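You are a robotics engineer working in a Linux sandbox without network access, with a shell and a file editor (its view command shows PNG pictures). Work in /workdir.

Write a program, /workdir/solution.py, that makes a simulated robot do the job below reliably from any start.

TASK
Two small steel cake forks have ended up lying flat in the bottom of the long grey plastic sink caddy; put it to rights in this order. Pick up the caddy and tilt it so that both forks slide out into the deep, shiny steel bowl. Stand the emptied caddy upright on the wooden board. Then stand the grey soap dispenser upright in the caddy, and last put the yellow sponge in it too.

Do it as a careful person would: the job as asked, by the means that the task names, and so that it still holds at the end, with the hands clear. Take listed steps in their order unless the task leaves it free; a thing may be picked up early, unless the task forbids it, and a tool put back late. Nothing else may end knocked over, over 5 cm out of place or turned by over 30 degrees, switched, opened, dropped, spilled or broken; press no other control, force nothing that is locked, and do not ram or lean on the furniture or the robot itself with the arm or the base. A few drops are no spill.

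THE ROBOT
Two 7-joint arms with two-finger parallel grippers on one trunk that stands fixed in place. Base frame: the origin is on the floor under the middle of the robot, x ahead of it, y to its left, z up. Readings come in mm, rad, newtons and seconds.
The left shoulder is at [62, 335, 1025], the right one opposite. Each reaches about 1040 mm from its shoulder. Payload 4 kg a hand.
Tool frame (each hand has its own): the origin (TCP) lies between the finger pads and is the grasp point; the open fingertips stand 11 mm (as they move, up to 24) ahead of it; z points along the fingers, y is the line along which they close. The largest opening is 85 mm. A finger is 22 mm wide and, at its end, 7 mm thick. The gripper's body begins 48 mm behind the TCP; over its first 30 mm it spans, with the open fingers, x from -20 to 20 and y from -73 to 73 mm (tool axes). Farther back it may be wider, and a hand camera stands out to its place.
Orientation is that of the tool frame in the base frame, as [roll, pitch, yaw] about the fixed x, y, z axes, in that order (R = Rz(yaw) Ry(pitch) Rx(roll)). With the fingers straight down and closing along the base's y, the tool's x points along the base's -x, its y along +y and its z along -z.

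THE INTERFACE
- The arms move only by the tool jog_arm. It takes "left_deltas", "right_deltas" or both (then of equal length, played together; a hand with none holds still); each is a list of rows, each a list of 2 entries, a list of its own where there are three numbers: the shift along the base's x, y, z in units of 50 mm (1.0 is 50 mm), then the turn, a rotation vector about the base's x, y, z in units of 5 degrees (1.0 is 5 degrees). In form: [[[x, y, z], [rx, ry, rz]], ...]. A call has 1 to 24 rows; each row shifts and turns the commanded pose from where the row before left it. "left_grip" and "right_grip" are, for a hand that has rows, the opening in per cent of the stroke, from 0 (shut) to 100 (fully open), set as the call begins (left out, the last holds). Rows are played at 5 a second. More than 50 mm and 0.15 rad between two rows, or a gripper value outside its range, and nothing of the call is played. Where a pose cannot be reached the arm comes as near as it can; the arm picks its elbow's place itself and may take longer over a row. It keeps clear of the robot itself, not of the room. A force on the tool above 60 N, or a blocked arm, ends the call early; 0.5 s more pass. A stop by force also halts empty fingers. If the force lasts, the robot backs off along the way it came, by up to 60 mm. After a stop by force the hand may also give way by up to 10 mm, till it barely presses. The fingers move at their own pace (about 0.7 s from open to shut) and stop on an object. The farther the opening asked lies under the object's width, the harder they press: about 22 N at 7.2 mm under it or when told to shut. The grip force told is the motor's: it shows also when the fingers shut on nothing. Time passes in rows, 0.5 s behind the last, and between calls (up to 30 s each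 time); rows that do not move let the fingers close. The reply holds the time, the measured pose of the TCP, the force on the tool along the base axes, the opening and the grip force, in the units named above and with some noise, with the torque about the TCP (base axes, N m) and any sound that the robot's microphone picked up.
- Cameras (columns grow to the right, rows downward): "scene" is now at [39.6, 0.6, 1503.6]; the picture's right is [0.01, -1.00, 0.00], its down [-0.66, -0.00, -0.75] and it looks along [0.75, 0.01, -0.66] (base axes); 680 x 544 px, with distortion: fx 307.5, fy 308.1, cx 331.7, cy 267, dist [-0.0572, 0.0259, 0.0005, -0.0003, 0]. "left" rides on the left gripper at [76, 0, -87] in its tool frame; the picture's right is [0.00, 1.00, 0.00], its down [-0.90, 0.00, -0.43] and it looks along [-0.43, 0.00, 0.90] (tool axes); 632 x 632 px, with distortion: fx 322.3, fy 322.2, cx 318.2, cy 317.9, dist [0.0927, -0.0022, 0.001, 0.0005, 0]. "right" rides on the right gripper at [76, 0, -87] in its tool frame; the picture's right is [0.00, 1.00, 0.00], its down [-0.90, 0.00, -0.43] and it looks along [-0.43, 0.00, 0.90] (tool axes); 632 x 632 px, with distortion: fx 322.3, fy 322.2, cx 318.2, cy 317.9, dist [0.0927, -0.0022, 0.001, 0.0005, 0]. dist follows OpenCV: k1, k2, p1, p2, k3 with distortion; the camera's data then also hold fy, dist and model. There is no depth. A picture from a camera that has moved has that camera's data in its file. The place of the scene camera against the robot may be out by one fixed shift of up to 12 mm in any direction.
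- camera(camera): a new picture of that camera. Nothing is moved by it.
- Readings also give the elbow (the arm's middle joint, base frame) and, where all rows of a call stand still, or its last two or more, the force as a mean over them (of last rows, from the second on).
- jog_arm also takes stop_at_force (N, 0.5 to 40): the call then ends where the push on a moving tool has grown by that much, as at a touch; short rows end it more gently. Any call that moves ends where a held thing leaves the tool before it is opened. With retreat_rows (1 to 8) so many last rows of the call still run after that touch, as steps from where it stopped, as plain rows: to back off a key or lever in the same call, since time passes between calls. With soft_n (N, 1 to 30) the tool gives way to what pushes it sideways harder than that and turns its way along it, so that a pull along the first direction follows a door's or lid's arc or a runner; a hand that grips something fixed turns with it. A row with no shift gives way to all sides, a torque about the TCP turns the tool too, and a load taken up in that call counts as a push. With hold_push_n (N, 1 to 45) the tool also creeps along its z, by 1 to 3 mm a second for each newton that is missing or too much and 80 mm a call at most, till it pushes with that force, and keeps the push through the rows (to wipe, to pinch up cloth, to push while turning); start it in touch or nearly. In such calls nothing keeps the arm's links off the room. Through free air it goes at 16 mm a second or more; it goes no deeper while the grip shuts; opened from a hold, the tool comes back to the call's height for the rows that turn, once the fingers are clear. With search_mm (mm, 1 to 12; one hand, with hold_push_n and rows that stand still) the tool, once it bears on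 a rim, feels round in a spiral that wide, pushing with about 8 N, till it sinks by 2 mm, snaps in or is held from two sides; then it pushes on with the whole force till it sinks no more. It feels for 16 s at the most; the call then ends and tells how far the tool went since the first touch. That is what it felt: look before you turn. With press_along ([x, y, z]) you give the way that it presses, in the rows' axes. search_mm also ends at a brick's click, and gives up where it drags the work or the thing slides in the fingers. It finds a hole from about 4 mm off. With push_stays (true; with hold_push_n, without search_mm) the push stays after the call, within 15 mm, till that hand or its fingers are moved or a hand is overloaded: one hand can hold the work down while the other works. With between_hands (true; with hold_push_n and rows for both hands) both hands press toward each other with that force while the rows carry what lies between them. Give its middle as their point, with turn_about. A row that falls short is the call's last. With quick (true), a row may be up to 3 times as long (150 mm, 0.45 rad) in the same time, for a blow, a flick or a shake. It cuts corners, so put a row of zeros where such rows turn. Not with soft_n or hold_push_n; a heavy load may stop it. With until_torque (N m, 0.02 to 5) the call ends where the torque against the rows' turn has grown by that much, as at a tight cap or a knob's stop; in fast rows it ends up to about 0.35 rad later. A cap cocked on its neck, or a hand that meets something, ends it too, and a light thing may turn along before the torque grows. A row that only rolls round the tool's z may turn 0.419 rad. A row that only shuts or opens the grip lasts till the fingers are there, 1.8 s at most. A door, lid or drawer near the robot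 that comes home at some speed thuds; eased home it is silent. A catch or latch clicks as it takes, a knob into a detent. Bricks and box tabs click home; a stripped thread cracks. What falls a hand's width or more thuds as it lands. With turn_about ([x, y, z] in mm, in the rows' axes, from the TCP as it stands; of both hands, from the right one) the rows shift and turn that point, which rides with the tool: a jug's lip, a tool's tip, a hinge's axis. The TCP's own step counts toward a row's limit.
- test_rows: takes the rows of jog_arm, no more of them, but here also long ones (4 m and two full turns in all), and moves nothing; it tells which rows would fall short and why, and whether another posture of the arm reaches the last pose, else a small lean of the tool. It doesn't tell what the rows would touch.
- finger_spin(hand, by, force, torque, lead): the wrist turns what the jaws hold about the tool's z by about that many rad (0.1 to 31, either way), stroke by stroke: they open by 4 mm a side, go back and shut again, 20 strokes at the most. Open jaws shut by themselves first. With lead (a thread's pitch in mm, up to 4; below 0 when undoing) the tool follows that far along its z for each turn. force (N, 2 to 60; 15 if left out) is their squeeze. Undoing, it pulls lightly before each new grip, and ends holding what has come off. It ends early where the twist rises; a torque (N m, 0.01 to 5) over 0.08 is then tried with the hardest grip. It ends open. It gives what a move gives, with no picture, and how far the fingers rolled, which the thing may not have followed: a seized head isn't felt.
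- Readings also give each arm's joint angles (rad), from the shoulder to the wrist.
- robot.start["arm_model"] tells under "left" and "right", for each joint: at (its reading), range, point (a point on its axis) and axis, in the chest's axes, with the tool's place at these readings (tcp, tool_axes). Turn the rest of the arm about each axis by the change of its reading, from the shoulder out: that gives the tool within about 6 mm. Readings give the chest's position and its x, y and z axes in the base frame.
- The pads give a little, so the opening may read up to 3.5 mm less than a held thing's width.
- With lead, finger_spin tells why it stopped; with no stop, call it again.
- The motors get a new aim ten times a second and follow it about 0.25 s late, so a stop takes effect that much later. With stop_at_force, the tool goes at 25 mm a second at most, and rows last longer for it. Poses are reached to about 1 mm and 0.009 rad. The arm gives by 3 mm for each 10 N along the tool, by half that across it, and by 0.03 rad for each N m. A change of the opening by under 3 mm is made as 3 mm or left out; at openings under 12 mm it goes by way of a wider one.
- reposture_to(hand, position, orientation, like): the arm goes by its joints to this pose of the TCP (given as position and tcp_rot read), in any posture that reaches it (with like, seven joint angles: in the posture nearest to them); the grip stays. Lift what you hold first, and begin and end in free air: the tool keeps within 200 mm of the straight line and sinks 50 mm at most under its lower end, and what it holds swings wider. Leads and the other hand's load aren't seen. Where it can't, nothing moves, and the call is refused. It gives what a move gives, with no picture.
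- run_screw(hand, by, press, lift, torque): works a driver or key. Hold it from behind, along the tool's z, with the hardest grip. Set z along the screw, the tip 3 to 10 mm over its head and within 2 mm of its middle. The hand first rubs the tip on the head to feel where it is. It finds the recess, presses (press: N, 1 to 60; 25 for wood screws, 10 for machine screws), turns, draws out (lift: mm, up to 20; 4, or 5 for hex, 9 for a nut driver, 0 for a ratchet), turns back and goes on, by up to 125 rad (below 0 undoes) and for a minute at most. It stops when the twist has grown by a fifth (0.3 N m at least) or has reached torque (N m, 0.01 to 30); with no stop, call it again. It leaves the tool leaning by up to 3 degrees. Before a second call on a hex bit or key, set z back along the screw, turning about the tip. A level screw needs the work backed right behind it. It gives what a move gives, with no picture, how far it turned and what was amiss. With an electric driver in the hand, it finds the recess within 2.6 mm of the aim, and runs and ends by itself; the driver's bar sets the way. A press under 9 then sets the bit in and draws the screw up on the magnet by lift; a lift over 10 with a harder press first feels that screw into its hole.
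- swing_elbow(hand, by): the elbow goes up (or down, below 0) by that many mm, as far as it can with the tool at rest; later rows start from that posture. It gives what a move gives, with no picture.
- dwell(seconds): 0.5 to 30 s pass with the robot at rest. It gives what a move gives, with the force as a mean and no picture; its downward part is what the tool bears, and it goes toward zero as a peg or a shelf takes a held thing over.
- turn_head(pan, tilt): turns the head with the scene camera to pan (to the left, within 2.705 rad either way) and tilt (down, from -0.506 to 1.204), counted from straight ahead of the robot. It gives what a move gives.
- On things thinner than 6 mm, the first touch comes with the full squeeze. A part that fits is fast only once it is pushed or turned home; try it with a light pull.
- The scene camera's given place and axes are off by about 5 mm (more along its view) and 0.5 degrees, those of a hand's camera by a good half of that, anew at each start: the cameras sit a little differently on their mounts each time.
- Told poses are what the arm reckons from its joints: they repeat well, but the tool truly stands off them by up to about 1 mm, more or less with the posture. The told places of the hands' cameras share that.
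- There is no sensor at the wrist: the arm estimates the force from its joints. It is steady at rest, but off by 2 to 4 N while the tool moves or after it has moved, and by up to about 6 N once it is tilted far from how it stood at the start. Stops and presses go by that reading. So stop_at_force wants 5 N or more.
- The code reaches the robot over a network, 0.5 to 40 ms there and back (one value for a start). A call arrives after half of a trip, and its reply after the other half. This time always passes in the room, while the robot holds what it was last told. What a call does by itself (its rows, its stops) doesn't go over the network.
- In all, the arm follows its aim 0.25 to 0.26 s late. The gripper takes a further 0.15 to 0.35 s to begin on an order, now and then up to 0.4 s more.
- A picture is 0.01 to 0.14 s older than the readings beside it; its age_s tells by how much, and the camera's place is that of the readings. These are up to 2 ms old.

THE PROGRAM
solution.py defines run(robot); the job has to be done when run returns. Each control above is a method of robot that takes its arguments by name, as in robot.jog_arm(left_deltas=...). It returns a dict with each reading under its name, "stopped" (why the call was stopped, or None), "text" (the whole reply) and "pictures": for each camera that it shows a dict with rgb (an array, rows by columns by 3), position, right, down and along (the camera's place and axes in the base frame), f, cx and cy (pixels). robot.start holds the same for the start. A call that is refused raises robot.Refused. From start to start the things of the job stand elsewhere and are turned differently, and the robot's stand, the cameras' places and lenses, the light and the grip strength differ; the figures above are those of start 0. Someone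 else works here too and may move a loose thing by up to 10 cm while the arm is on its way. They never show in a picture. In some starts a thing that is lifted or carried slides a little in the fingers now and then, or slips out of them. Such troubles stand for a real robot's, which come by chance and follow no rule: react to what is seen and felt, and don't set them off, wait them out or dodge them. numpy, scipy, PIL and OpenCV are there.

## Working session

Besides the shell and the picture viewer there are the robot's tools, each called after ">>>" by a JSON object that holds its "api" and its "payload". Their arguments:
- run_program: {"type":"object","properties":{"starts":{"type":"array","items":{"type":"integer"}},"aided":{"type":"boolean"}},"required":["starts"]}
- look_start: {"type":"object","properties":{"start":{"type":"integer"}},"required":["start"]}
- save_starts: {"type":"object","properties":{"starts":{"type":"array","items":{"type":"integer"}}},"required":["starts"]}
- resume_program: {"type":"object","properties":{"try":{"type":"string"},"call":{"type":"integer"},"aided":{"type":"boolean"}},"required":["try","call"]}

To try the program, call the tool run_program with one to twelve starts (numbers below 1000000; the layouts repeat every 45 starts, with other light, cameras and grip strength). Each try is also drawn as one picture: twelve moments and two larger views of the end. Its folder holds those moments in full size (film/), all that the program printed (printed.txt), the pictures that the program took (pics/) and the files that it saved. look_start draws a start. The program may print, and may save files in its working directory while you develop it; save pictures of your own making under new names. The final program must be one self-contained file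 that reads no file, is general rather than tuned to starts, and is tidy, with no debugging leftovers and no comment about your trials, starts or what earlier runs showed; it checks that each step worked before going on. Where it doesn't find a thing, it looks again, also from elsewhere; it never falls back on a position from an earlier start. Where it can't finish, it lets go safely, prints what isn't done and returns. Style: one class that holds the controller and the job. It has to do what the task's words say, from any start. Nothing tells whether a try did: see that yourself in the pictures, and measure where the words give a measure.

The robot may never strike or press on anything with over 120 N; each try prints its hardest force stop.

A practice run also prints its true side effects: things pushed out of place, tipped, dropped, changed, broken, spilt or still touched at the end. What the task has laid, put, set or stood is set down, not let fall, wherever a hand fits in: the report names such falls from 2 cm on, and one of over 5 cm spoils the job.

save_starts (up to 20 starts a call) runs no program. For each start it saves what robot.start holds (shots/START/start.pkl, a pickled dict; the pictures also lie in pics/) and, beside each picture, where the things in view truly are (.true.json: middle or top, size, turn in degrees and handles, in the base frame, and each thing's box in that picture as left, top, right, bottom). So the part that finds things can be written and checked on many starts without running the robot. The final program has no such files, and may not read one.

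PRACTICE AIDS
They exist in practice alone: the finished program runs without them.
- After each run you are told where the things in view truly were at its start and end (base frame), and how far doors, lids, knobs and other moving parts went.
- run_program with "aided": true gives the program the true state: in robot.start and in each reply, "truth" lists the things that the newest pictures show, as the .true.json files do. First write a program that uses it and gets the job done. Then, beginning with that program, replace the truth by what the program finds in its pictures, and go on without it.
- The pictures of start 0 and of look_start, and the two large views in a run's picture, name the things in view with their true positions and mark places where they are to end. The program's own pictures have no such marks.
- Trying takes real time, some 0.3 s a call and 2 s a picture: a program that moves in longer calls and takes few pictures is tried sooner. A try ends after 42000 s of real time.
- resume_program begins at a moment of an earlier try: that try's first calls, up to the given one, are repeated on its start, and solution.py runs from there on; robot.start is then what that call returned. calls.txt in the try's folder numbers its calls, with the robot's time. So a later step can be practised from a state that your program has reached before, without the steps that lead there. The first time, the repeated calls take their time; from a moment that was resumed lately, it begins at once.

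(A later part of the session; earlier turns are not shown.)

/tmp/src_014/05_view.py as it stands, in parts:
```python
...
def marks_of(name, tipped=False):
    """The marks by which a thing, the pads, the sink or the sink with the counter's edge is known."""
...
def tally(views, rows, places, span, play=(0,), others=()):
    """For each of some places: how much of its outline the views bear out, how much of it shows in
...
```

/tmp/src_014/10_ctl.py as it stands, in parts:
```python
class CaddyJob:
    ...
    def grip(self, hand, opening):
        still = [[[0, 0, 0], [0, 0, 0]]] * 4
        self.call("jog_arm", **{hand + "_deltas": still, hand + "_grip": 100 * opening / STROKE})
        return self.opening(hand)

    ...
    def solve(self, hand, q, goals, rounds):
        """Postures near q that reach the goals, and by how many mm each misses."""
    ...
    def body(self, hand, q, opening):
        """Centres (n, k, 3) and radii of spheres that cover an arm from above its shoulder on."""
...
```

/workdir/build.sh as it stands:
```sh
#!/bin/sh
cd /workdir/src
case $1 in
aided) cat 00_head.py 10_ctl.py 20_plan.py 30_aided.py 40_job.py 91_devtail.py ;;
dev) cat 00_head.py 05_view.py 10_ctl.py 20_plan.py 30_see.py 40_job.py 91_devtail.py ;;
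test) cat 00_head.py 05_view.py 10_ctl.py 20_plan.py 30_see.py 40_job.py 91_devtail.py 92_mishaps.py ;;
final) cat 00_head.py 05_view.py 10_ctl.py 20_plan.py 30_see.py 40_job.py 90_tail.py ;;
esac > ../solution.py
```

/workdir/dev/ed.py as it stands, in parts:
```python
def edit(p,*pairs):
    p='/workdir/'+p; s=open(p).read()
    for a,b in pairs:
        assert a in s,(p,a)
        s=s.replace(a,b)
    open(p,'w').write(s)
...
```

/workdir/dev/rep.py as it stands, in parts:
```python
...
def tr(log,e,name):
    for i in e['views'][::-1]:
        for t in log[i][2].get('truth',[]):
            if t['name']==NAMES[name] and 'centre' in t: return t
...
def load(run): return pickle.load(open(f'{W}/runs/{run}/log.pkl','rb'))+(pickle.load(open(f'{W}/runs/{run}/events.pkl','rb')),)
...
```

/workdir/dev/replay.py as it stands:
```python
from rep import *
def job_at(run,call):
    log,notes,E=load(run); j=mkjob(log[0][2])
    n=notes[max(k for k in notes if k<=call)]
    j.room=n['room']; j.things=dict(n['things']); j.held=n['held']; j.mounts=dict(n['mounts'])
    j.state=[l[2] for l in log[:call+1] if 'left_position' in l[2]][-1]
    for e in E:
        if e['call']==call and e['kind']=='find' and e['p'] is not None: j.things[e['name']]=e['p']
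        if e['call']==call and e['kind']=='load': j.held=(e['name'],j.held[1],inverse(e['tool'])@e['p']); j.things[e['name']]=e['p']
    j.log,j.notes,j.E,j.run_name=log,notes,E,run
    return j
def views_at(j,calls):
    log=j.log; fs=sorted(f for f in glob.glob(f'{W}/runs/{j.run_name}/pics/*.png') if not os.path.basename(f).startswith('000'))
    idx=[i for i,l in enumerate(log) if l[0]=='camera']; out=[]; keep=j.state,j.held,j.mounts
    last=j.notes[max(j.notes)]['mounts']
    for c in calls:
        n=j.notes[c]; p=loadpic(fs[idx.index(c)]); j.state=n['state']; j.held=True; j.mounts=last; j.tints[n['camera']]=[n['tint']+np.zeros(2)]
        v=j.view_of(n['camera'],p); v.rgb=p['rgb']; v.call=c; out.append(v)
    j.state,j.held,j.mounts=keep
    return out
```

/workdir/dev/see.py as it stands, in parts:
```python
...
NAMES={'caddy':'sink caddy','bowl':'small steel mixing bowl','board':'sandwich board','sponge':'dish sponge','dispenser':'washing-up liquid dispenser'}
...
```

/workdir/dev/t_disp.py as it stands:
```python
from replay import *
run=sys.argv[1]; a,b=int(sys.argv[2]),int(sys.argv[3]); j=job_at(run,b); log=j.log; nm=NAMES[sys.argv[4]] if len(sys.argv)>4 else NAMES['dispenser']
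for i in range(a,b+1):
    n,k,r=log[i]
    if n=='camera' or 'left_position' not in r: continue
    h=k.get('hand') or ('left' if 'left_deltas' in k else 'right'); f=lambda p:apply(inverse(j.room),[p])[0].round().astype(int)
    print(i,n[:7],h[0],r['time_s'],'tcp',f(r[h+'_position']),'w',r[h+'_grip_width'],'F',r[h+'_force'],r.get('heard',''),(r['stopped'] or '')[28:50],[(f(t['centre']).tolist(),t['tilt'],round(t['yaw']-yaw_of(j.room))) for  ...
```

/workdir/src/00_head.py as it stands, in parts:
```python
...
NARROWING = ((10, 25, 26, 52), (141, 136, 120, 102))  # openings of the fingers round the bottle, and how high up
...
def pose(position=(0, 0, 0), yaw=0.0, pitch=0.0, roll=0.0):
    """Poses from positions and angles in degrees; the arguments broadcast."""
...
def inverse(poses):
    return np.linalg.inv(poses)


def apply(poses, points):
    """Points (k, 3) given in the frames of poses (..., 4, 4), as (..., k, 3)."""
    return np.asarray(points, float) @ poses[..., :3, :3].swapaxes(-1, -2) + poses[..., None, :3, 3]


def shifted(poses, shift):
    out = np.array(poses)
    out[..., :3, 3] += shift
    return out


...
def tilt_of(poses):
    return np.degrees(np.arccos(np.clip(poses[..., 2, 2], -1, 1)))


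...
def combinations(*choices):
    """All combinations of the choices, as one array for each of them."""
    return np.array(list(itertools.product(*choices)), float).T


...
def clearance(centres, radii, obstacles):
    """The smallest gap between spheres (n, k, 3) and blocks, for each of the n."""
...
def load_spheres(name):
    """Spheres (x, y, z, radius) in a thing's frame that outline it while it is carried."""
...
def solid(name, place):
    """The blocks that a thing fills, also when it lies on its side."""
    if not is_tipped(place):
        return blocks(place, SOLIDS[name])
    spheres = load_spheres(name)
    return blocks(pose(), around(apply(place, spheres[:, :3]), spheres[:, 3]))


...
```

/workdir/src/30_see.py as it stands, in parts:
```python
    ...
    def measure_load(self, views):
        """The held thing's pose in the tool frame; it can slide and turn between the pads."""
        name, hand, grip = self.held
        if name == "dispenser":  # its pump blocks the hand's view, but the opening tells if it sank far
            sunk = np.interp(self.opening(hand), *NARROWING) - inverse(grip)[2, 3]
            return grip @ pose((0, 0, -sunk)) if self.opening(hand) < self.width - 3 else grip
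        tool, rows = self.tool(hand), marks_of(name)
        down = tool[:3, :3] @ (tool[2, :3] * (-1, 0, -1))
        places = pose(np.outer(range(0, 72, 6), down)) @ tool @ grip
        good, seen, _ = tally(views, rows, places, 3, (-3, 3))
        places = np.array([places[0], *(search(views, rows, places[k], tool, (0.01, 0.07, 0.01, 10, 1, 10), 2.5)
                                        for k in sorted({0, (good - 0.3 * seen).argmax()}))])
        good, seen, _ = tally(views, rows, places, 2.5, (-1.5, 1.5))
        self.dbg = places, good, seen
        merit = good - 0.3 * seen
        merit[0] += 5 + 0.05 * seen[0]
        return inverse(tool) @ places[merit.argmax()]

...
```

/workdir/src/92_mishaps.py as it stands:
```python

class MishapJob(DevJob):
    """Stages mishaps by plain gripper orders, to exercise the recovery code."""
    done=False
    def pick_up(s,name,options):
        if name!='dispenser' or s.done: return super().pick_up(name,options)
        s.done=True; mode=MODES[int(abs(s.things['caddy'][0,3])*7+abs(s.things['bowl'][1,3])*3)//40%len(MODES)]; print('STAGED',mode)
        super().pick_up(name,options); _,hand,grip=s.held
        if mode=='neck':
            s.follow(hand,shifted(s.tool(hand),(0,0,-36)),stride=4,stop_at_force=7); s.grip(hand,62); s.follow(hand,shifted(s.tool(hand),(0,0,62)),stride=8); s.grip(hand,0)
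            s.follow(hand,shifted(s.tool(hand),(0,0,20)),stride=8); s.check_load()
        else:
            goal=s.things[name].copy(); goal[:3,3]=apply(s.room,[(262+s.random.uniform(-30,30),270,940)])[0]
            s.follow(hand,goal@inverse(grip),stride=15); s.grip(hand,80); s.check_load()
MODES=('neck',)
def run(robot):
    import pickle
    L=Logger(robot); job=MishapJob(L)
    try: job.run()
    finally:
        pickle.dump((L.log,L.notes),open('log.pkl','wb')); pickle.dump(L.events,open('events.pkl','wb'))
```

```bash
cd /workdir/dev; python - <<'E'
from ed import *
edit('src/30_see.py',("        merit = good - 0.3 * seen\n","        merit = good - 0.45 * seen\n"))
edit('src/92_mishaps.py',("MODES=('neck',)","MODES=('sink',)"))
E
cd ..; ./build.sh test
```

```text
(no output)
```

>>> {"api": "run_program", "payload": {"starts": [91,95,100,104], "aided": true}}

```text
start 91: the program ran to its end; ended at 420 s after 242 calls; force stops 0; side effects: none; picture: runs/017_start91/film.png
truly, at the start (base frame, mm): sink caddy middle [540.0, -636.0, 927.0], turned -102.0 degrees; small steel mixing bowl middle [518.0, -412.0, 956.0], turned -3.0 degrees; cake fork middle [554.0, -639.0, 907.0], turned -102.0 degrees; sandwich board middle [211.0, -588.0, 906.0], turned -15.0 degrees; washing-up liquid dispenser middle [892.0, -343.0, 962.0], turned -175.0 degrees; dish sponge middle [400.0, -720.0, 915.0]; hob spark button middle [505.0, 375.0, 964.0], slid to -0.0 (shut 0.0, open 3.0); front left hob knob middle [585.0, 375.0, 970.0], turned to 0.0 degrees (shut 0.0, open 160.0); blue dish cloth middle [524.0, 217.0, 916.0], its own corners [[437.0, 247.0, 901.0], [485.0, 147.0, 902.0], [604.0, 129.0, 901.0], [564.0, 329.0, 924.0]],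 51% lying open; steel soup pot lid middle [605.0, 555.0, 1089.0], turned -90.0 degrees; back left hob knob middle [670.0, 375.0, 970.0], turned to 0.0 degrees (shut 0.0, open 160.0); steel soup pot middle [605.0, 555.0, 1027.0], turned -90.0 degrees; hob drawer middle [626.0, 379.0, 764.0], slid to 0.0 (shut 0.0, open 379.0)
truly, at the end (base frame, mm): sink caddy middle [211.0, -593.0, 939.0], turned -108.0 degrees; small steel mixing bowl middle [518.0, -412.0, 956.0], turned -3.0 degrees; cake fork middle [515.0, -428.0, 952.0], turned 79.0 degrees; cake fork middle [532.0, -451.0, 965.0], turned 114.0 degrees; sandwich board middle [211.0, -588.0, 906.0], turned -15.0 degrees; washing-up liquid dispenser middle [225.0, -539.0, 980.0], turned 133.0 degrees; sink caddy top [211.0, -593.0, 918.0], turned -108.0 degrees; dish sponge middle [203.0, -629.0, 933.0]; soap pump middle [236.0, -529.0, 1072.0], slid to -0.0 (shut 0.0, open 14.0); hob spark button middle [505.0, 375.0, 964.0], slid to -0.0 (shut 0.0, open 3.0); front left hob knob middle [585.0, 375.0, 970.0], turned to 0.0 degrees (shut 0.0, open 160.0); steel soup pot lid middle [605.0, 555.0, 1089.0], turned -90.0 degrees; steel soup pot middle [605.0, 555.0, 1027.0], turned -90.0 degrees; blue dish cloth middle [524.0, 217.0, 916.0], its own corners [[437.0, 247.0, 901.0], [485.0, 147.0, 902.0], [604.0, 129.0, 901.0], [564.0, 329.0, 924.0]], 51% lying open; back left hob knob middle [670.0, 375.0, 970.0], turned to 0.0 degrees (shut 0.0, open 160.0)
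truly, parts that move: hob spark button slides from 0 (shut) to 3 (open) mm: -0 at the start, -0 to -0 on the way, -0 at the end; front left hob knob turns from 0 (shut) to 160 (open) degrees: 0 at the start, 0 to 0 on the way, 0 at the end; back left hob knob turns from 0 (shut) to 160 (open) degrees: 0 at the start, 0 to 0 on the way, 0 at the end; hob drawer slides from 0 (shut) to 379 (open) mm: 0 at the start, 0 to 0 on the way, 0 at the end; glass wall cupboard door turns from 0 (shut) to 92 (open) degrees: 0 at the start, 0 to 0 on the way, 0 at the end; tap spout turns from -35 (shut) to 50 (open) degrees: 0 at the start, 0 to 0 on the way, 0 at the end; soap pump slides from 0 (shut) to 14 (open) mm: -0 at the start, -0 to -0 on the way, -0 at the end; kitchen tap lever turns from 0 (shut) to 48 (open) degrees: -0 at the start, -0 to -0 on the way, -0 at the end
STAGED sink
Trying again: the dispenser slipped out.
Trying again: the dispenser has moved.

start 95: the program ran to its end; ended at 492 s after 313 calls; force stops 0; side effects: rack bowl was pushed out of place; picture: runs/017_start95/film.png
truly, at the start (base frame, mm): sink caddy middle [844.0, -23.0, 927.0], turned -58.0 degrees; small steel mixing bowl middle [675.0, 92.0, 956.0], turned 47.0 degrees; cake fork middle [856.0, -15.0, 907.0], turned -58.0 degrees; sandwich board middle [626.0, -211.0, 906.0], turned 48.0 degrees; washing-up liquid dispenser middle [779.0, 221.0, 962.0], turned -178.0 degrees; sink caddy top [844.0, -23.0, 906.0], turned -58.0 degrees; dish sponge middle [827.0, -191.0, 915.0]
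truly, at the end (base frame, mm): sink caddy middle [629.0, -215.0, 939.0], turned -131.0 degrees; small steel mixing bowl middle [643.0, 173.0, 956.0], turned 104.0 degrees; cake fork middle [642.0, 139.0, 960.0], turned 109.0 degrees; cake fork middle [616.0, 205.0, 965.0], turned -33.0 degrees; sandwich board middle [627.0, -211.0, 906.0], turned 48.0 degrees; washing-up liquid dispenser middle [668.0, -174.0, 980.0], turned -158.0 degrees; sink caddy top [629.0, -215.0, 918.0], turned -131.0 degrees; dish sponge middle [611.0, -240.0, 933.0]; blue dish cloth middle [252.0, 559.0, 916.0], its own corners [[170.0, 519.0, 901.0], [274.0, 482.0, 902.0], [372.0, 554.0, 901.0], [201.0, 667.0, 924.0]], 51% lying open; water glass middle [580.0, -453.0, 963.0], turned -20.0 degrees; black patterned coffee cup middle [377.0, -641.0, 931.0], turned -26.0 degrees; tap spout middle [675.0, 533.0, 1117.0], turned to 0.0 degrees (shut -35.0, open 50.0); glass water jug middle [572.0, -580.0, 1008.0], turned -155.0 degrees; black patterned coffee saucer middle [370.0, -638.0, 908.0], turned -45.0 degrees; soap pump middle [662.0, -160.0, 1072.0], slid to -0.0 (shut 0.0, open 14.0)
truly, parts that move: tap spout turns from -35 (shut) to 50 (open) degrees: 0 at the start, 0 to 0 on the way, 0 at the end; soap pump slides from 0 (shut) to 14 (open) mm: -0 at the start, -0 to -0 on the way, -0 at the end; kitchen tap lever turns from 0 (shut) to 48 (open) degrees: -0 at the start, -0 to -0 on the way, -0 at the end; corner drawer slides from 0 (shut) to 379 (open) mm: 0 at the start, 0 to 0 on the way, 0 at the end; plate wall cupboard door turns from 0 (shut) to 92 (open) degrees: 0 at the start, 0 to 0 on the way, 0 at the end
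STAGED sink
Trying again: the dispenser slipped out.
Trying again: cannot set the dispenser down.

start 100: the program ran to its end; ended at 416 s after 235 calls; force stops 0; side effects: none; picture: runs/017_start100/film.png
truly, at the start (base frame, mm): sink caddy middle [899.0, -23.0, 927.0], turned 144.0 degrees; small steel mixing bowl middle [691.0, 117.0, 956.0], turned 95.0 degrees; cake fork middle [891.0, -34.0, 907.0], turned 144.0 degrees; cake fork middle [908.0, -11.0, 907.0], turned 144.0 degrees; sandwich board middle [563.0, -247.0, 906.0], turned -47.0 degrees; washing-up liquid dispenser middle [829.0, 437.0, 963.0], turned -158.0 degrees; sink caddy top [899.0, -23.0, 906.0], turned 144.0 degrees; dish sponge middle [827.0, -191.0, 915.0]
truly, at the end (base frame, mm): sink caddy middle [567.0, -249.0, 939.0], turned 134.0 degrees; small steel mixing bowl middle [691.0, 117.0, 956.0], turned 95.0 degrees; cake fork middle [702.0, 104.0, 952.0], turned 132.0 degrees; cake fork middle [704.0, 80.0, 962.0], turned 106.0 degrees; sandwich board middle [563.0, -247.0, 906.0], turned -47.0 degrees; washing-up liquid dispenser middle [607.0, -290.0, 980.0], turned 96.0 degrees; sink caddy top [567.0, -249.0, 918.0], turned 134.0 degrees; dish sponge middle [548.0, -225.0, 933.0]; soap pump middle [622.0, -289.0, 1072.0], slid to -0.0 (shut 0.0, open 14.0); blue dish cloth middle [252.0, 559.0, 916.0], its own corners [[170.0, 519.0, 901.0], [274.0, 482.0, 902.0], [372.0, 554.0, 901.0], [201.0, 667.0, 924.0]], 51% lying open; water glass middle [580.0, -453.0, 963.0], turned -20.0 degrees; black patterned coffee cup middle [377.0, -641.0, 931.0], turned -26.0 degrees; tap spout middle [675.0, 533.0, 1117.0], turned to 0.0 degrees (shut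 -35.0, open 50.0); glass water jug middle [572.0, -580.0, 1008.0], turned -155.0 degrees; black patterned coffee saucer middle [370.0, -638.0, 908.0], turned -45.0 degrees
truly, parts that move: tap spout turns from -35 (shut) to 50 (open) degrees: 0 at the start, 0 to 0 on the way, 0 at the end; soap pump slides from 0 (shut) to 14 (open) mm: -0 at the start, -0 to -0 on the way, -0 at the end; kitchen tap lever turns from 0 (shut) to 48 (open) degrees: -0 at the start, -0 to -0 on the way, -0 at the end; corner drawer slides from 0 (shut) to 379 (open) mm: 0 at the start, 0 to 0 on the way, 0 at the end; glass wall cupboard door turns from 0 (shut) to 92 (open) degrees: 0 at the start, 0 to 0 on the way, 0 at the end; plate wall cupboard door turns from 0 (shut) to 92 (open) degrees: 0 at the start, 0 to 0 on the way, 0 at the end; spice wall cupboard door turns from 0 (shut) to 92 (open) degrees: 0 at the start, 0 to 0 on the way, 0 at the end
STAGED sink
Trying again: the dispenser slipped out.

start 104: the program ran to its end; ended at 345 s after 210 calls; force stops 0; side effects: none; picture: runs/017_start104/film.png
truly, at the start (base frame, mm): sink caddy middle [531.0, -639.0, 927.0], turned -116.0 degrees; small steel mixing bowl middle [532.0, -378.0, 956.0], turned -161.0 degrees; cake fork middle [544.0, -645.0, 907.0], turned -116.0 degrees; sandwich board middle [260.0, -635.0, 906.0], turned -166.0 degrees; washing-up liquid dispenser middle [890.0, -348.0, 962.0], turned -152.0 degrees; dish sponge middle [400.0, -720.0, 915.0]; hob spark button middle [505.0, 375.0, 964.0], slid to -0.0 (shut 0.0, open 3.0); front left hob knob middle [585.0, 375.0, 970.0], turned to 0.0 degrees (shut 0.0, open 160.0); blue dish cloth middle [524.0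, 217.0, 916.0], its own corners [[437.0, 247.0, 901.0], [485.0, 147.0, 902.0], [604.0, 129.0, 901.0], [564.0, 329.0, 924.0]], 51% lying open; steel soup pot lid middle [605.0, 555.0, 1089.0], turned -90.0 degrees; back left hob knob middle [670.0, 375.0, 970.0], turned to 0.0 degrees (shut 0.0, open 160.0); steel soup pot middle [605.0, 555.0, 1027.0], turned -90.0 degrees; hob drawer middle [626.0, 379.0, 764.0], slid to 0.0 (shut 0.0, open 379.0)
truly, at the end (base frame, mm): sink caddy middle [266.0, -633.0, 939.0], turned -166.0 degrees; small steel mixing bowl middle [532.0, -378.0, 956.0], turned -161.0 degrees; cake fork middle [527.0, -364.0, 952.0], turned 126.0 degrees; cake fork middle [489.0, -363.0, 966.0], turned -174.0 degrees; sandwich board middle [260.0, -635.0, 906.0], turned -166.0 degrees; washing-up liquid dispenser middle [212.0, -647.0, 980.0], turned -10.0 degrees; sink caddy top [266.0, -633.0, 918.0], turned -166.0 degrees; dish sponge middle [303.0, -623.0, 933.0]; hob spark button middle [505.0, 375.0, 964.0], slid to -0.0 (shut 0.0, open 3.0); soap pump middle [209.0, -662.0, 1072.0], slid to -0.0 (shut 0.0, open 14.0); front left hob knob middle [585.0, 375.0, 970.0], turned to 0.0 degrees (shut 0.0, open 160.0); steel soup pot lid middle [605.0, 555.0, 1089.0], turned -90.0 degrees; steel soup pot middle [605.0, 555.0, 1027.0], turned -90.0 degrees; blue dish cloth middle [524.0, 217.0, 916.0], its own corners [[437.0, 247.0, 901.0], [485.0, 147.0, 902.0], [604.0, 129.0, 901.0], [564.0, 329.0, 924.0]], 51% lying open; back left hob knob middle [670.0, 375.0, 970.0], turned to 0.0 degrees (shut 0.0, open 160.0)
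truly, parts that move: hob spark button slides from 0 (shut) to 3 (open) mm: -0 at the start, -0 to -0 on the way, -0 at the end; front left hob knob turns from 0 (shut) to 160 (open) degrees: 0 at the start, 0 to 0 on the way, 0 at the end; back left hob knob turns from 0 (shut) to 160 (open) degrees: 0 at the start, 0 to 0 on the way, 0 at the end; hob drawer slides from 0 (shut) to 379 (open) mm: 0 at the start, 0 to 0 on the way, 0 at the end; soap pump slides from 0 (shut) to 14 (open) mm: -0 at the start, -0 to -0 on the way, -0 at the end; tap spout turns from -35 (shut) to 50 (open) degrees: 0 at the start, 0 to 0 on the way, 0 at the end; kitchen tap lever turns from 0 (shut) to 48 (open) degrees: -0 at the start, -0 to -0 on the way, -0 at the end; glass wall cupboard door turns from 0 (shut) to 92 (open) degrees: 0 at the start, 0 to 0 on the way, 0 at the end
STAGED sink
Trying again: the dispenser slipped out.
```

```bash
cd /workdir/dev; export OMP_NUM_THREADS=1; cat > t_mv.py <<'E'
from replay import *
run=sys.argv[1]; log,notes,E=load(run); j=job_at(run,max(notes)); last={}
f=lambda p:apply(inverse(j.room),[p])[0].round().astype(int)
for i,(n,k,r) in enumerate(log):
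    seen=collections.Counter(t['name'] for t in r.get('truth',[]))
    for t in r.get('truth',[]):
        if 'centre' not in t or seen[t['name']]>1 or t['name'] in('cake fork','soap pump',*sys.argv[2:]): continue
        if t['name'] in last and np.linalg.norm(np.array(t['centre'])-last[t['name']][1])>4 and t['name'] not in (NAMES['caddy'],NAMES['dispenser'],NAMES['sponge']):
            print(last[t['name']][0],'->',i,n,t['name'],f(last[t['name']][1]),f(t['centre']))
        last[t['name']]=i,np.array(t['centre'])
E
python t_mv.py 017_start95; python rep.py 017_start95 options,lower,load | cut -c1-150 | tail -32
```

```text
38 -> 106 jog_arm serving spoon [ 355  -75 1003] [ 333  -40 1005]
210 -> 211 jog_arm small steel mixing bowl [ 96  69 956] [131 149 956]
 135 load    dispenser v3 w=26 good=[0] seen=0 tilt=90/79 err=[ -2   1 -10] before=[ -2   1 -10] chg=0
 142 load    dispenser v3 w=26 good=[0] seen=0 tilt=0/11 err=[-2  1 -9] before=[-2  1 -9] chg=0
 148 load    dispenser v3 w=26 good=[0] seen=0 tilt=1/11 err=[-2  0 -9] before=[-2  0 -9] chg=0
 148 lower   gap=73.5 False
 154 load    dispenser v3 w=26 good=[0] seen=0 tilt=0/11 err=[-2  1 -9] before=[-2  1 -9] chg=0
 160 load    dispenser v3 w=26 good=[0] seen=0 tilt=1/10 err=[-2  1 -9] before=[-2  1 -9] chg=0
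 160 lower   gap=131.4 False
 166 load    dispenser v3 w=26 good=[0] seen=0 tilt=0/11 err=[-2  1 -9] before=[-2  1 -9] chg=0
 172 load    dispenser v3 w=25 good=[0] seen=0 tilt=1/10 err=[-3  1 -8] before=[-3  1 -8] chg=0
 172 lower   gap=73.6 False
 178 load    dispenser v3 w=25 good=[0] seen=0 tilt=0/11 err=[-2  1 -9] before=[-2  1 -9] chg=0
 184 load    dispenser v3 w=25 good=[0] seen=0 tilt=1/10 err=[-3  2 -9] before=[-3  2 -9] chg=0
 184 lower   gap=132.5 False
 190 load    dispenser v3 w=25 good=[0] seen=0 tilt=0/11 err=[-3  1 -8] before=[-3  1 -8] chg=0
 196 load    dispenser v3 w=25 good=[0] seen=0 tilt=0/10 err=[-2  2 -9] before=[-2  2 -9] chg=0
 196 lower   gap=75.9 False
 202 load    dispenser v3 w=25 good=[0] seen=0 tilt=0/11 err=[-3  1 -9] before=[-3  1 -9] chg=0
 208 load    dispenser v3 w=25 good=[0] seen=0 tilt=1/10 err=[-3  1 -8] before=[-3  1 -8] chg=0
 208 lower   gap=130.7 False
 215 load    dispenser v3 w=24 good=[0] seen=0 tilt=90/81 err=[-3  0 -9] before=[-3  0 -9] chg=0
 218 lower   gap=0.6 True
 236 options sponge n=34 8 right [ 0.  0. 30.] 36
 236 options sponge n=34 7 right [ 0.  0. 30.] 36
 236 options dispenser n=33 9 left [ 4.  2. 72.] 70
 243 find    dispenser v1 s=0.52 err=[0 0 0] before=[ 1 -1  0] chg=0
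 251 load    dispenser v3 w=55 good=[0] seen=0 tilt=90/89 err=[ 0  0 -1] before=[ 0  0 -1] chg=0
 257 load    dispenser v3 w=55 good=[0] seen=0 tilt=0/1 err=[0 0 1] before=[0 0 1] chg=0
 261 lower   gap=1.2 True
 275 options sponge n=34 7 right [ 0.  0. 30.] 36
 289 load    sponge    v3 w=34 good=[34 41 41] seen=36 tilt=0/None err=[ 0  0 -3] before=[ 0  0 -3] chg=0
 295 load    sponge    v3 w=34 good=[34 41 41] seen=36 tilt=1/None err=[ 0  0 -4] before=[ 0  0 -4] chg=0
 299 lower   gap=-5.0 True
```

```bash
cd /workdir/dev; export OMP_NUM_THREADS=1; python t_disp.py 017_start95 88 106 | cut -c1-170;  python t_disp.py 017_start95 130 158 | cut -c1-170; python t_disp.py 017_start95 205 220 | cut -c1-170; python rep.py 017_start95 options | cut -c1-120 | sed -n 1,12p
```

```text
89 jog_arm l 165.5 tcp [250 121 985] w 76.4 F [-2.3, 0.7, 1.5]   [([261, 86, 962], 0, -223)]
91 jog_arm l 167.9 tcp [260  87 972] w 76.4 F [-1.9, 1.4, 1.1]   [([261, 86, 962], 0, -223)]
92 jog_arm l 169.6 tcp [260  87 972] w 54.7 F [-1.7, 0.5, 0.8]   [([259, 86, 963], 0, -224)]
93 jog_arm l 171.1 tcp [ 261   86 1008] w 54.7 F [-0.9, -0.2, -2.4]   [([261, 86, 998], 0, -224)]
97 jog_arm l 174.3 tcp [ 245  272 1011] w 54.7 F [-0.3, 0.0, -1.2]   [([245, 272, 1001], 0, -224)]
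98 jog_arm l 176.4 tcp [ 246  271 1011] w 80.4 F [0.6, -0.5, 1.2] thud  [([273, 296, 776], 89, -220)]
102 jog_arm l 178.3 tcp [ 246  271 1011] w 74.3 F [0.6, -0.4, 1.2]   [([273, 296, 776], 89, -220)]
103 jog_arm l 179.2 tcp [ 238  294 1020] w 74.3 F [0.5, -0.9, -0.4]   [([273, 296, 776], 89, -220)]
104 jog_arm l 180.1 tcp [ 232  316 1028] w 74.3 F [-0.4, 0.5, 1.1]   [([273, 296, 776], 89, -220)]
105 jog_arm l 181.0 tcp [ 224  338 1037] w 74.3 F [-0.4, -0.3, 1.1]   [([273, 296, 776], 89, -220)]
106 jog_arm l 181.9 tcp [ 218  361 1046] w 74.3 F [0.0, 0.2, 0.7]   [([273, 296, 776], 89, -220)]
130 jog_arm l 233.0 tcp [234 250 782] w 44.8 F [-0.3, -0.5, 1.5]   [([273, 296, 776], 89, -220)]
131 jog_arm l 234.9 tcp [234 250 782] w 26.7 F [-1.0, 1.6, 2.4]   [([273, 296, 776], 89, -219)]
132 jog_arm l 236.5 tcp [233 250 817] w 25.6 F [-1.0, 0.7, -2.7]   [([274, 294, 802], 79, -222)]
136 jog_arm l 237.5 tcp [233 250 817] w 25.6 F [-1.0, 0.7, -2.7]   [([274, 294, 802], 79, -222)]
137 jog_arm l 240.0 tcp [ 224  304 1009] w 25.6 F [-0.5, 1.0, -1.7]   [([266, 348, 994], 79, -222)]
138 jog_arm l 245.4 tcp [-142   -1 1115] w 25.6 F [-1.7, 0.5, -2.1]   [([-133, -1, 1053], 8, -185)]
139 jog_arm l 247.1 tcp [-208 -112 1113] w 25.6 F [-2.1, -0.1, -2.1]   [([-204, -126, 1052], 11, -178)]
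143 jog_arm l 249.1 tcp [-208 -111 1113] w 25.6 F [-1.5, 0.2, -2.0]   [([-204, -125, 1052], 11, -178)]
144 jog_arm l 251.5 tcp [-208 -110 1086] w 25.6 F [-1.8, 0.7, 0.9]  : the force on the too [([-204, -125, 1026], 12, -178)]
145 jog_arm l 252.6 tcp [-209 -112 1113] w 25.6 F [-1.6, -0.4, -1.1]   [([-204, -125, 1052], 11, -178)]
149 jog_arm l 253.7 tcp [-209 -112 1112] w 25.6 F [-1.6, -0.3, -1.1]   [([-204, -125, 1051], 11, -178)]
150 jog_arm l 254.8 tcp [-209 -112 1171] w 25.6 F [-1.7, -0.5, -1.0]   [([-204, -125, 1110], 11, -178)]
151 jog_arm l 255.6 tcp [-208 -111 1171] w 25.6 F [-1.6, -0.7, -1.4]   [([-204, -125, 1110], 11, -179)]
155 jog_arm l 257.5 tcp [-217 -113 1171] w 25.6 F [-1.4, 0.2, -1.6]   [([-213, -127, 1110], 11, -178)]
156 jog_arm l 262.2 tcp [-217 -113 1087] w 25.6 F [-1.5, 0.5, 2.1]  ): the force on the to [([-213, -128, 1026], 12, -178)]
157 jog_arm l 264.6 tcp [-217 -113 1171] w 25.6 F [-1.1, -0.4, -1.7]   [([-213, -127, 1109], 10, -178)]
205 jog_arm l 305.0 tcp [-206 -111 1170] w 25.2 F [-0.7, 0.2, -2.3]   [([-202, -125, 1108], 10, -177)]
209 jog_arm l 306.9 tcp [-206 -111 1169] w 25.2 F [-0.6, 0.1, -2.4]   [([-202, -125, 1108], 10, -177)]
210 jog_arm l 307.6 tcp [-206 -112 1170] w 25.2 F [-0.7, 0.1, -2.4]   [([-202, -125, 1108], 10, -177)]
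211 jog_arm l 312.9 tcp [ 248   85 1024] w 23.9 F [-0.8, -0.3, -2.1]   [([301, 114, 1005], 76, 121)]
212 jog_arm l 313.8 tcp [ 283  107 1009] w 23.9 F [-0.2, -1.0, -1.8]   [([338, 135, 995], 81, 118)]
216 jog_arm l 314.7 tcp [ 281  107 1010] w 23.9 F [-0.5, 1.4, -3.6]   [([337, 135, 996], 81, 118)]
217 jog_arm l 317.8 tcp [283 106 947] w 23.9 F [-0.6, -0.9, 2.3]   [([338, 135, 935], 82, 118)]
218 jog_arm l 320.5 tcp [282 107 934] w 23.9 F [-0.3, -1.4, 2.1]  ): the force on the to [([337, 137, 927], 89, 120)]
219 jog_arm l 322.4 tcp [283 107 934] w 42.0 F [-0.7, -0.2, 0.9]   [([339, 136, 927], 89, 119)]
220 jog_arm l 324.9 tcp [ 267  135 1028] w 42.0 F [-0.6, -0.1, -1.4]   [([339, 136, 927], 89, 119)]
== 017_start95 cpu 71
  23 options caddy n=10 24 right [-98.   0.  47.] 45
  81 options sponge n=37 8 right [ 0.  0. 30.] 36
  81 options sponge n=37 7 right [ 0.  0. 30.] 36
  81 options dispenser n=76 7 left [ 0.  0. 72.] 70
 121 find    dispenser v4 s=0.49 err=[ 1 -2  1]
 121 options sponge n=37 8 right [ 0.  0. 30.] 36
 121 options sponge n=37 7 right [ 0.  0. 30.] 36
 121 options dispenser n=6 33 left [  5.   2. 121.] 90
 135 load    dispenser v3 w=26 good=[0] seen=0 tilt=90/79 err=[ -2   1 -10] before=[ -2   1 -10] chg=0
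 142 load    dispenser v3 w=26 good=[0] seen=0 tilt=0/11 err=[-2  1 -9] before=[-2  1 -9] chg=0
 148 load    dispenser v3 w=26 good=[0] seen=0 tilt=1/11 err=[-2  0 -9] before=[-2  0 -9] chg=0
```

View /workdir/runs/017_start95/film.png

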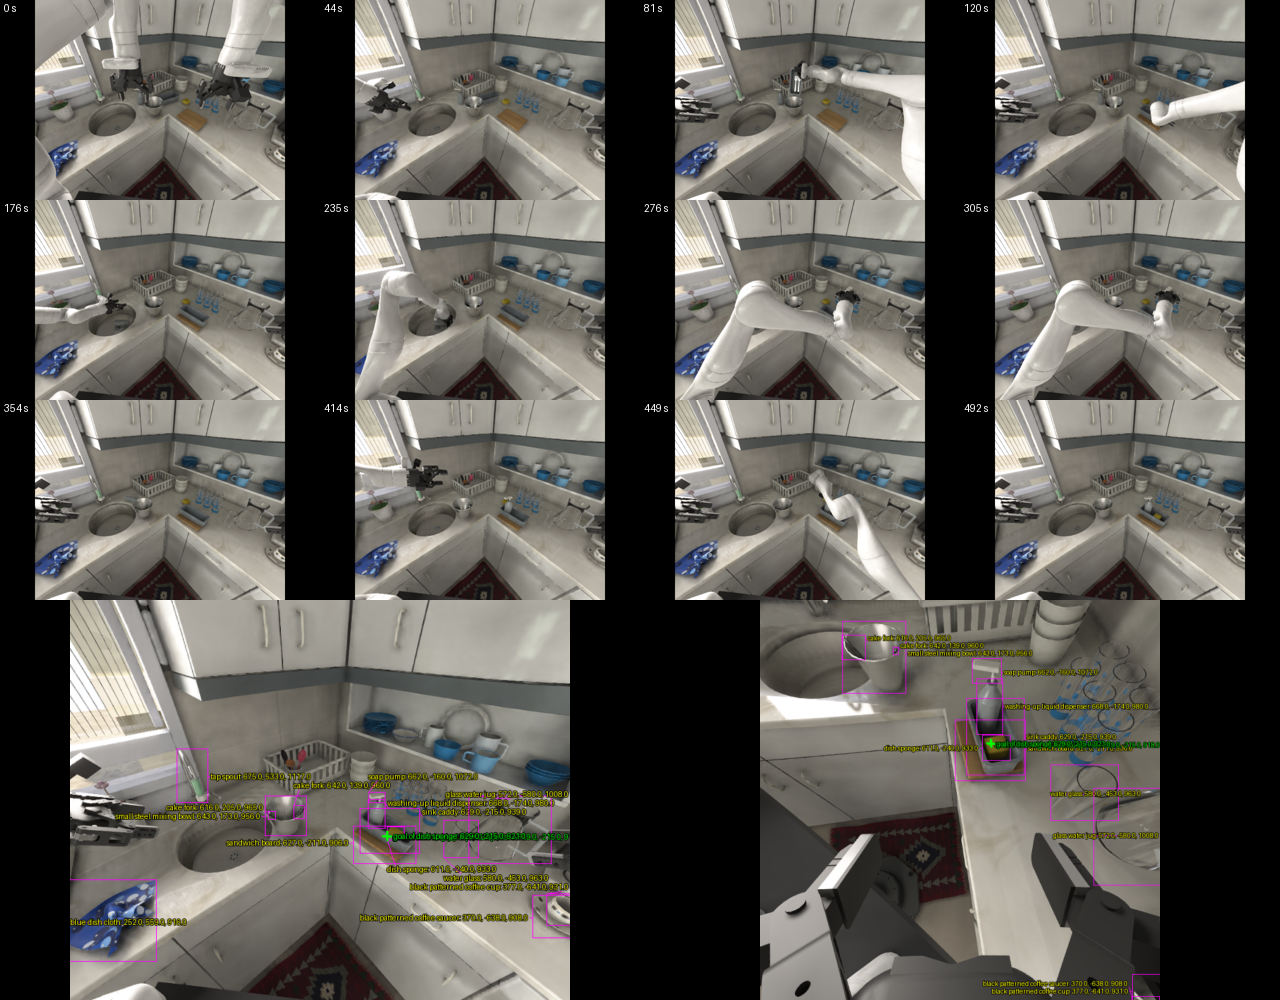

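```bash
cd /workdir/dev; export OMP_NUM_THREADS=1; cat > t_c95.py <<'E'
from replay import *
j=job_at('017_start95',209); log=j.log; name,hand,grip=j.held
def tool(i):
    r=log[i][2]; roll,pitch,yaw=np.degrees(r[hand+'_tcp_rot']); return pose(r[hand+'_position'],yaw,pitch,roll)
T=tool(210); q=np.array([log[210][2][hand+'_joint angles']]); sp=load_spheres(name)
B=solid('bowl',j.things['bowl'])
for s,t in log[211][1][hand+'_deltas']:
    T=T.copy(); T[:3,3]+=np.array(s)*50; T[:3,:3]=Rotation.from_rotvec(np.radians(np.array(t)*5)).as_matrix()@T[:3,:3]
    q,_=j.solve(hand,q,T[None],4); C,R=j.body(hand,q,25)
    g=[clearance(apply(T@pose(pitch=a)@grip,sp[:,:3])[None],sp[:,3],B)[0].round() for a in(0,-11,11)]
    print(apply(inverse(j.room),[T[:3,3]])[0].round(),round(tilt_of(T@grip)),g,'arm',clearance(C,R,B).round())
E
python t_c95.py
cat > t_droop.py <<'E'
from replay import *
for r in sorted(glob.glob(W+'/runs/01[2-9]*')):
    run=os.path.basename(r); log,notes,E=load(run); n=0
    for e in E:
        if e['kind']=='load' and e['name']=='dispenser' and e['w']<50:
            n+=1
            if n>4: break
            j=job_at(run,e['call']); t=tr(log,e,'dispenser')
            if t is None: continue
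            hand=j.held[1]; V=[v for v in views_at(j,e['views']) if v.camera!=hand]; T=e['tool']; grip=inverse(T)@e['p']
            rows=marks_of('dispenser',True); A=np.arange(-60,61,3); sw,sl=combinations(A,(-8,0,8))
            P=T@pose(pitch=sw)@grip@pose(np.c_[0*sl,0*sl,sl]); g,s,_=tally(V,rows,P,3,(-3,0,3)); m=g-.3*s; b=m.argmax(); z=np.flatnonzero((sw==0)&(sl==0))[0]
            err=np.linalg.norm(apply(P,[(0,0,62.5)])[:,0]-t['centre'],axis=1)
            print(run,e['call'],'w',round(e['w']),'true swing',sw[err.argmin()],'found',sw[b],sl[b],'good/seen',g[b].round(),s[b].round(),'zero',g[z].round(),s[z].round(),'err',err[z].round(),'->',err[b].round())
E
python t_droop.py
```

```text
[-185. -107. 1168.] 4 [np.float64(200.0), np.float64(200.0), np.float64(200.0)] arm [200.]
[-164. -102. 1167.] 8 [np.float64(200.0), np.float64(200.0), np.float64(200.0)] arm [200.]
[-143.  -97. 1164.] 12 [np.float64(200.0), np.float64(200.0), np.float64(200.0)] arm [200.]
[-122.  -91. 1161.] 16 [np.float64(200.0), np.float64(200.0), np.float64(200.0)] arm [200.]
[-101.  -85. 1158.] 20 [np.float64(200.0), np.float64(200.0), np.float64(200.0)] arm [200.]
[ -81.  -79. 1153.] 24 [np.float64(200.0), np.float64(200.0), np.float64(200.0)] arm [200.]
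[ -61.  -73. 1148.] 28 [np.float64(71.0), np.float64(200.0), np.float64(68.0)] arm [200.]
[ -41.  -66. 1143.] 32 [np.float64(48.0), np.float64(56.0), np.float64(47.0)] arm [200.]
[ -21.  -59. 1137.] 36 [np.float64(27.0), np.float64(34.0), np.float64(29.0)] arm [200.]
[-1.000e+00 -5.100e+01  1.131e+03] 40 [np.float64(13.0), np.float64(14.0), np.float64(21.0)] arm [200.]
[  18.  -43. 1124.] 44 [np.float64(7.0), np.float64(0.0), np.float64(19.0)] arm [200.]
[  37.  -35. 1118.] 47 [np.float64(5.0), np.float64(-5.0), np.float64(17.0)] arm [200.]
[  55.  -27. 1110.] 51 [np.float64(2.0), np.float64(-8.0), np.float64(15.0)] arm [200.]
[  74.  -18. 1103.] 54 [np.float64(-0.0), np.float64(-12.0), np.float64(14.0)] arm [200.]
[  92.   -9. 1095.] 58 [np.float64(-3.0), np.float64(-15.0), np.float64(11.0)] arm [54.]
[1.100e+02 1.000e+00 1.087e+03] 61 [np.float64(-5.0), np.float64(-16.0), np.float64(10.0)] arm [46.]
[ 128.   10. 1080.] 64 [np.float64(5.0), np.float64(-0.0), np.float64(16.0)] arm [38.]
[ 145.   20. 1072.] 67 [np.float64(11.0), np.float64(5.0), np.float64(18.0)] arm [30.]
[ 163.   30. 1064.] 71 [np.float64(16.0), np.float64(11.0), np.float64(21.0)] arm [22.]
[ 180.   41. 1056.] 74 [np.float64(28.0), np.float64(24.0), np.float64(30.0)] arm [17.]
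[ 197.   51. 1048.] 77 [np.float64(30.0), np.float64(32.0), np.float64(25.0)] arm [18.]
[ 214.   62. 1040.] 79 [np.float64(27.0), np.float64(31.0), np.float64(24.0)] arm [29.]
[ 232.   73. 1032.] 82 [np.float64(31.0), np.float64(33.0), np.float64(31.0)] arm [46.]
[ 248.   84. 1024.] 85 [np.float64(42.0), np.float64(43.0), np.float64(44.0)] arm [61.]
012_start54 103 w 29 true swing -18.0 found -60.0 -8.0 good/seen 0.0 0.0 zero 0.0 0.0 err 84.0 -> 83.0
012_start54 137 w 23 true swing 0.0 found 3.0 0.0 good/seen 63.0 91.0 zero 62.0 92.0 err 4.0 -> 4.0
012_start54 144 w 23 true swing 3.0 found 0.0 -8.0 good/seen 110.0 168.0 zero 83.0 151.0 err 8.0 -> 4.0
013_start64 95 w 24 true swing 0.0 found -3.0 -8.0 good/seen 13.0 21.0 zero 7.0 13.0 err 1.0 -> 9.0
013_start64 102 w 24 true swing 0.0 found -6.0 0.0 good/seen 67.0 100.0 zero 55.0 89.0 err 0.0 -> 7.0
013_start65 106 w 23 true swing 0.0 found -60.0 -8.0 good/seen 3.0 9.0 zero 1.0 8.0 err 67.0 -> 69.0
013_start68 96 w 48 true swing 0.0 found 0.0 -8.0 good/seen 27.0 42.0 zero 19.0 38.0 err 35.0 -> 27.0
013_start68 101 w 23 true swing -3.0 found -60.0 -8.0 good/seen 0.0 0.0 zero 0.0 0.0 err 63.0 -> 65.0
014_start68 115 w 23 true swing 0.0 found 0.0 0.0 good/seen 41.0 65.0 zero 41.0 65.0 err 2.0 -> 2.0
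014_start68 122 w 23 true swing 0.0 found 0.0 0.0 good/seen 126.0 164.0 zero 126.0 164.0 err 2.0 -> 2.0
014_start69 102 w 25 true swing -3.0 found -3.0 -8.0 good/seen 27.0 64.0 zero 17.0 59.0 err 5.0 -> 12.0
014_start69 109 w 24 true swing -3.0 found -3.0 8.0 good/seen 40.0 69.0 zero 39.0 75.0 err 5.0 -> 4.0
014_start70 104 w 29 true swing -21.0 found -27.0 -8.0 good/seen 37.0 60.0 zero 20.0 47.0 err 23.0 -> 8.0
014_start71 112 w 25 true swing -18.0 found -12.0 0.0 good/seen 37.0 53.0 zero 25.0 42.0 err 23.0 -> 10.0
015_start54 129 w 24 true swing 3.0 found 0.0 0.0 good/seen 32.0 50.0 zero 32.0 50.0 err 5.0 -> 5.0
015_start54 136 w 24 true swing 3.0 found -3.0 8.0 good/seen 70.0 106.0 zero 50.0 89.0 err 5.0 -> 7.0
015_start63 196 w 22 true swing -27.0 found -42.0 0.0 good/seen 45.0 71.0 zero 9.0 57.0 err 41.0 -> 25.0
015_start70 94 w 28 true swing 0.0 found 0.0 -8.0 good/seen 98.0 150.0 zero 81.0 146.0 err 15.0 -> 8.0
015_start71 103 w 7 true swing -30.0 found -27.0 8.0 good/seen 32.0 49.0 zero 16.0 53.0 err 39.0 -> 5.0
015_start71 214 w 28 true swing 15.0 found 15.0 -8.0 good/seen 108.0 159.0 zero 31.0 130.0 err 15.0 -> 5.0
015_start71 221 w 27 true swing 9.0 found 9.0 -8.0 good/seen 84.0 142.0 zero 48.0 140.0 err 10.0 -> 3.0
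016_start75 87 w 23 true swing 0.0 found -42.0 -8.0 good/seen 44.0 69.0 zero 43.0 66.0 err 0.0 -> 50.0
016_start75 94 w 23 true swing 0.0 found -60.0 8.0 good/seen 6.0 15.0 zero 0.0 0.0 err 5.0 -> 64.0
017_start95 135 w 26 true swing -9.0 found -12.0 0.0 good/seen 15.0 20.0 zero 11.0 17.0 err 10.0 -> 5.0
017_start95 142 w 26 true swing -9.0 found -6.0 0.0 good/seen 62.0 90.0 zero 40.0 78.0 err 9.0 -> 4.0
017_start95 148 w 26 true swing -9.0 found -9.0 0.0 good/seen 68.0 98.0 zero 40.0 73.0 err 9.0 -> 4.0
017_start95 154 w 26 true swing -9.0 found -9.0 -8.0 good/seen 80.0 118.0 zero 52.0 107.0 err 10.0 -> 4.0
```

```bash
cd /workdir/dev; export OMP_NUM_THREADS=1; cat > t_droop.py <<'E'
from replay import *
for r in sorted(glob.glob(W+'/runs/01[2-9]*')):
    run=os.path.basename(r); log,notes,E=load(run); n=0
    for e in E:
        if e['kind']=='load' and e['name']=='dispenser' and e['w']<40:
            n+=1
            if n>4: break
            j=job_at(run,e['call']); t=tr(log,e,'dispenser')
            if t is None: continue
            hand=j.held[1]; V=[v for v in views_at(j,e['views']) if v.camera!=hand]; T=e['tool']; grip=inverse(T)@e['p']
            if inverse(grip)[2,3]<100: grip=grip@pose((0,0,inverse(grip)[2,3]-np.interp(e['w'],*NARROWING)))
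            rows=marks_of('dispenser',True); A=np.arange(-60,61,3.)
            P=T@pose(pitch=A)@grip; err=np.linalg.norm(apply(P,[(0,0,62.5)])[:,0]-t['centre'],axis=1)+np.abs(tilt_of(P)-t['tilt'])
            out=[]
            for shifts,play in (([(0,0,0)],(-3,0,3)),(combinations(*[(-4,0,4)]*3).T,(-1.5,1.5))):
                Q=np.array([shifted(P,s) for s in shifts]); g,s,_=tally(V,rows,Q.reshape(-1,4,4),3,play); g=g.reshape(len(Q),-1); s=s.reshape(g.shape)
                m=(g-.45*s).max(0)-.25*np.abs(A); z=20; b=m.argmax(); out.append(f'{A[b]:4.0f} gain {m[b]-m[z]:3.0f} seen {s[0,b]:3.0f}')
            print(run,e['call'],'w',round(e['w']),'true %4.0f'%A[err.argmin()],'|',' | '.join(out))
E
python t_droop.py
```

```text
012_start54 103 w 29 true  -51 |   12 gain   2 seen   0 |    3 gain   2 seen  15
012_start54 137 w 23 true    0 |    0 gain   0 seen  92 |    0 gain   0 seen 104
012_start54 144 w 23 true    0 |    0 gain   0 seen 151 |    0 gain   0 seen 188
013_start64 95 w 24 true    0 |   -3 gain   1 seen  14 |   -3 gain   0 seen  21
013_start64 102 w 24 true    0 |   -6 gain   6 seen 100 |   -3 gain   4 seen  99
013_start65 106 w 23 true    3 |    0 gain   0 seen  69 |    0 gain   0 seen  84
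013_start68 101 w 23 true   -3 |    0 gain   0 seen  20 |    0 gain   0 seen  41
014_start68 115 w 23 true    0 |    0 gain   0 seen  65 |    0 gain   0 seen  71
014_start68 122 w 23 true    0 |    0 gain   0 seen 164 |   -3 gain   3 seen 196
014_start69 102 w 25 true   -6 |    0 gain   0 seen  59 |    0 gain   0 seen  59
014_start69 109 w 24 true   -6 |   -3 gain   1 seen  78 |   -3 gain   1 seen  78
014_start70 104 w 29 true  -18 |   -9 gain   4 seen  53 |    0 gain   0 seen  47
014_start71 112 w 25 true  -21 |  -12 gain   4 seen  53 |  -15 gain   2 seen  57
015_start54 129 w 24 true    0 |    0 gain   0 seen  50 |    0 gain   0 seen  61
015_start54 136 w 24 true    0 |    0 gain   0 seen  89 |    0 gain   0 seen  96
015_start63 196 w 22 true  -36 |  -42 gain  19 seen  71 |  -33 gain  13 seen  78
015_start70 94 w 28 true   -3 |    0 gain   0 seen 146 |    0 gain   0 seen 156
015_start71 103 w 7 true  -33 |  -27 gain   8 seen  58 |  -27 gain   6 seen  65
015_start71 214 w 28 true   15 |   15 gain  62 seen 144 |   15 gain  58 seen 159
015_start71 221 w 27 true   12 |   12 gain  28 seen 160 |   12 gain  29 seen 143
016_start75 87 w 23 true    0 |    0 gain   0 seen  66 |    0 gain   0 seen  66
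016_start75 94 w 23 true    0 |    0 gain   0 seen   0 |    0 gain   0 seen  11
017_start95 135 w 26 true  -12 |   -3 gain   1 seen  21 |    0 gain   0 seen  17
017_start95 142 w 26 true   -9 |   -6 gain  15 seen  90 |   -9 gain  14 seen  68
017_start95 148 w 26 true  -12 |   -9 gain  15 seen  98 |   -9 gain  12 seen  82
017_start95 154 w 26 true   -9 |  -12 gain  16 seen 115 |  -12 gain  27 seen 127
```

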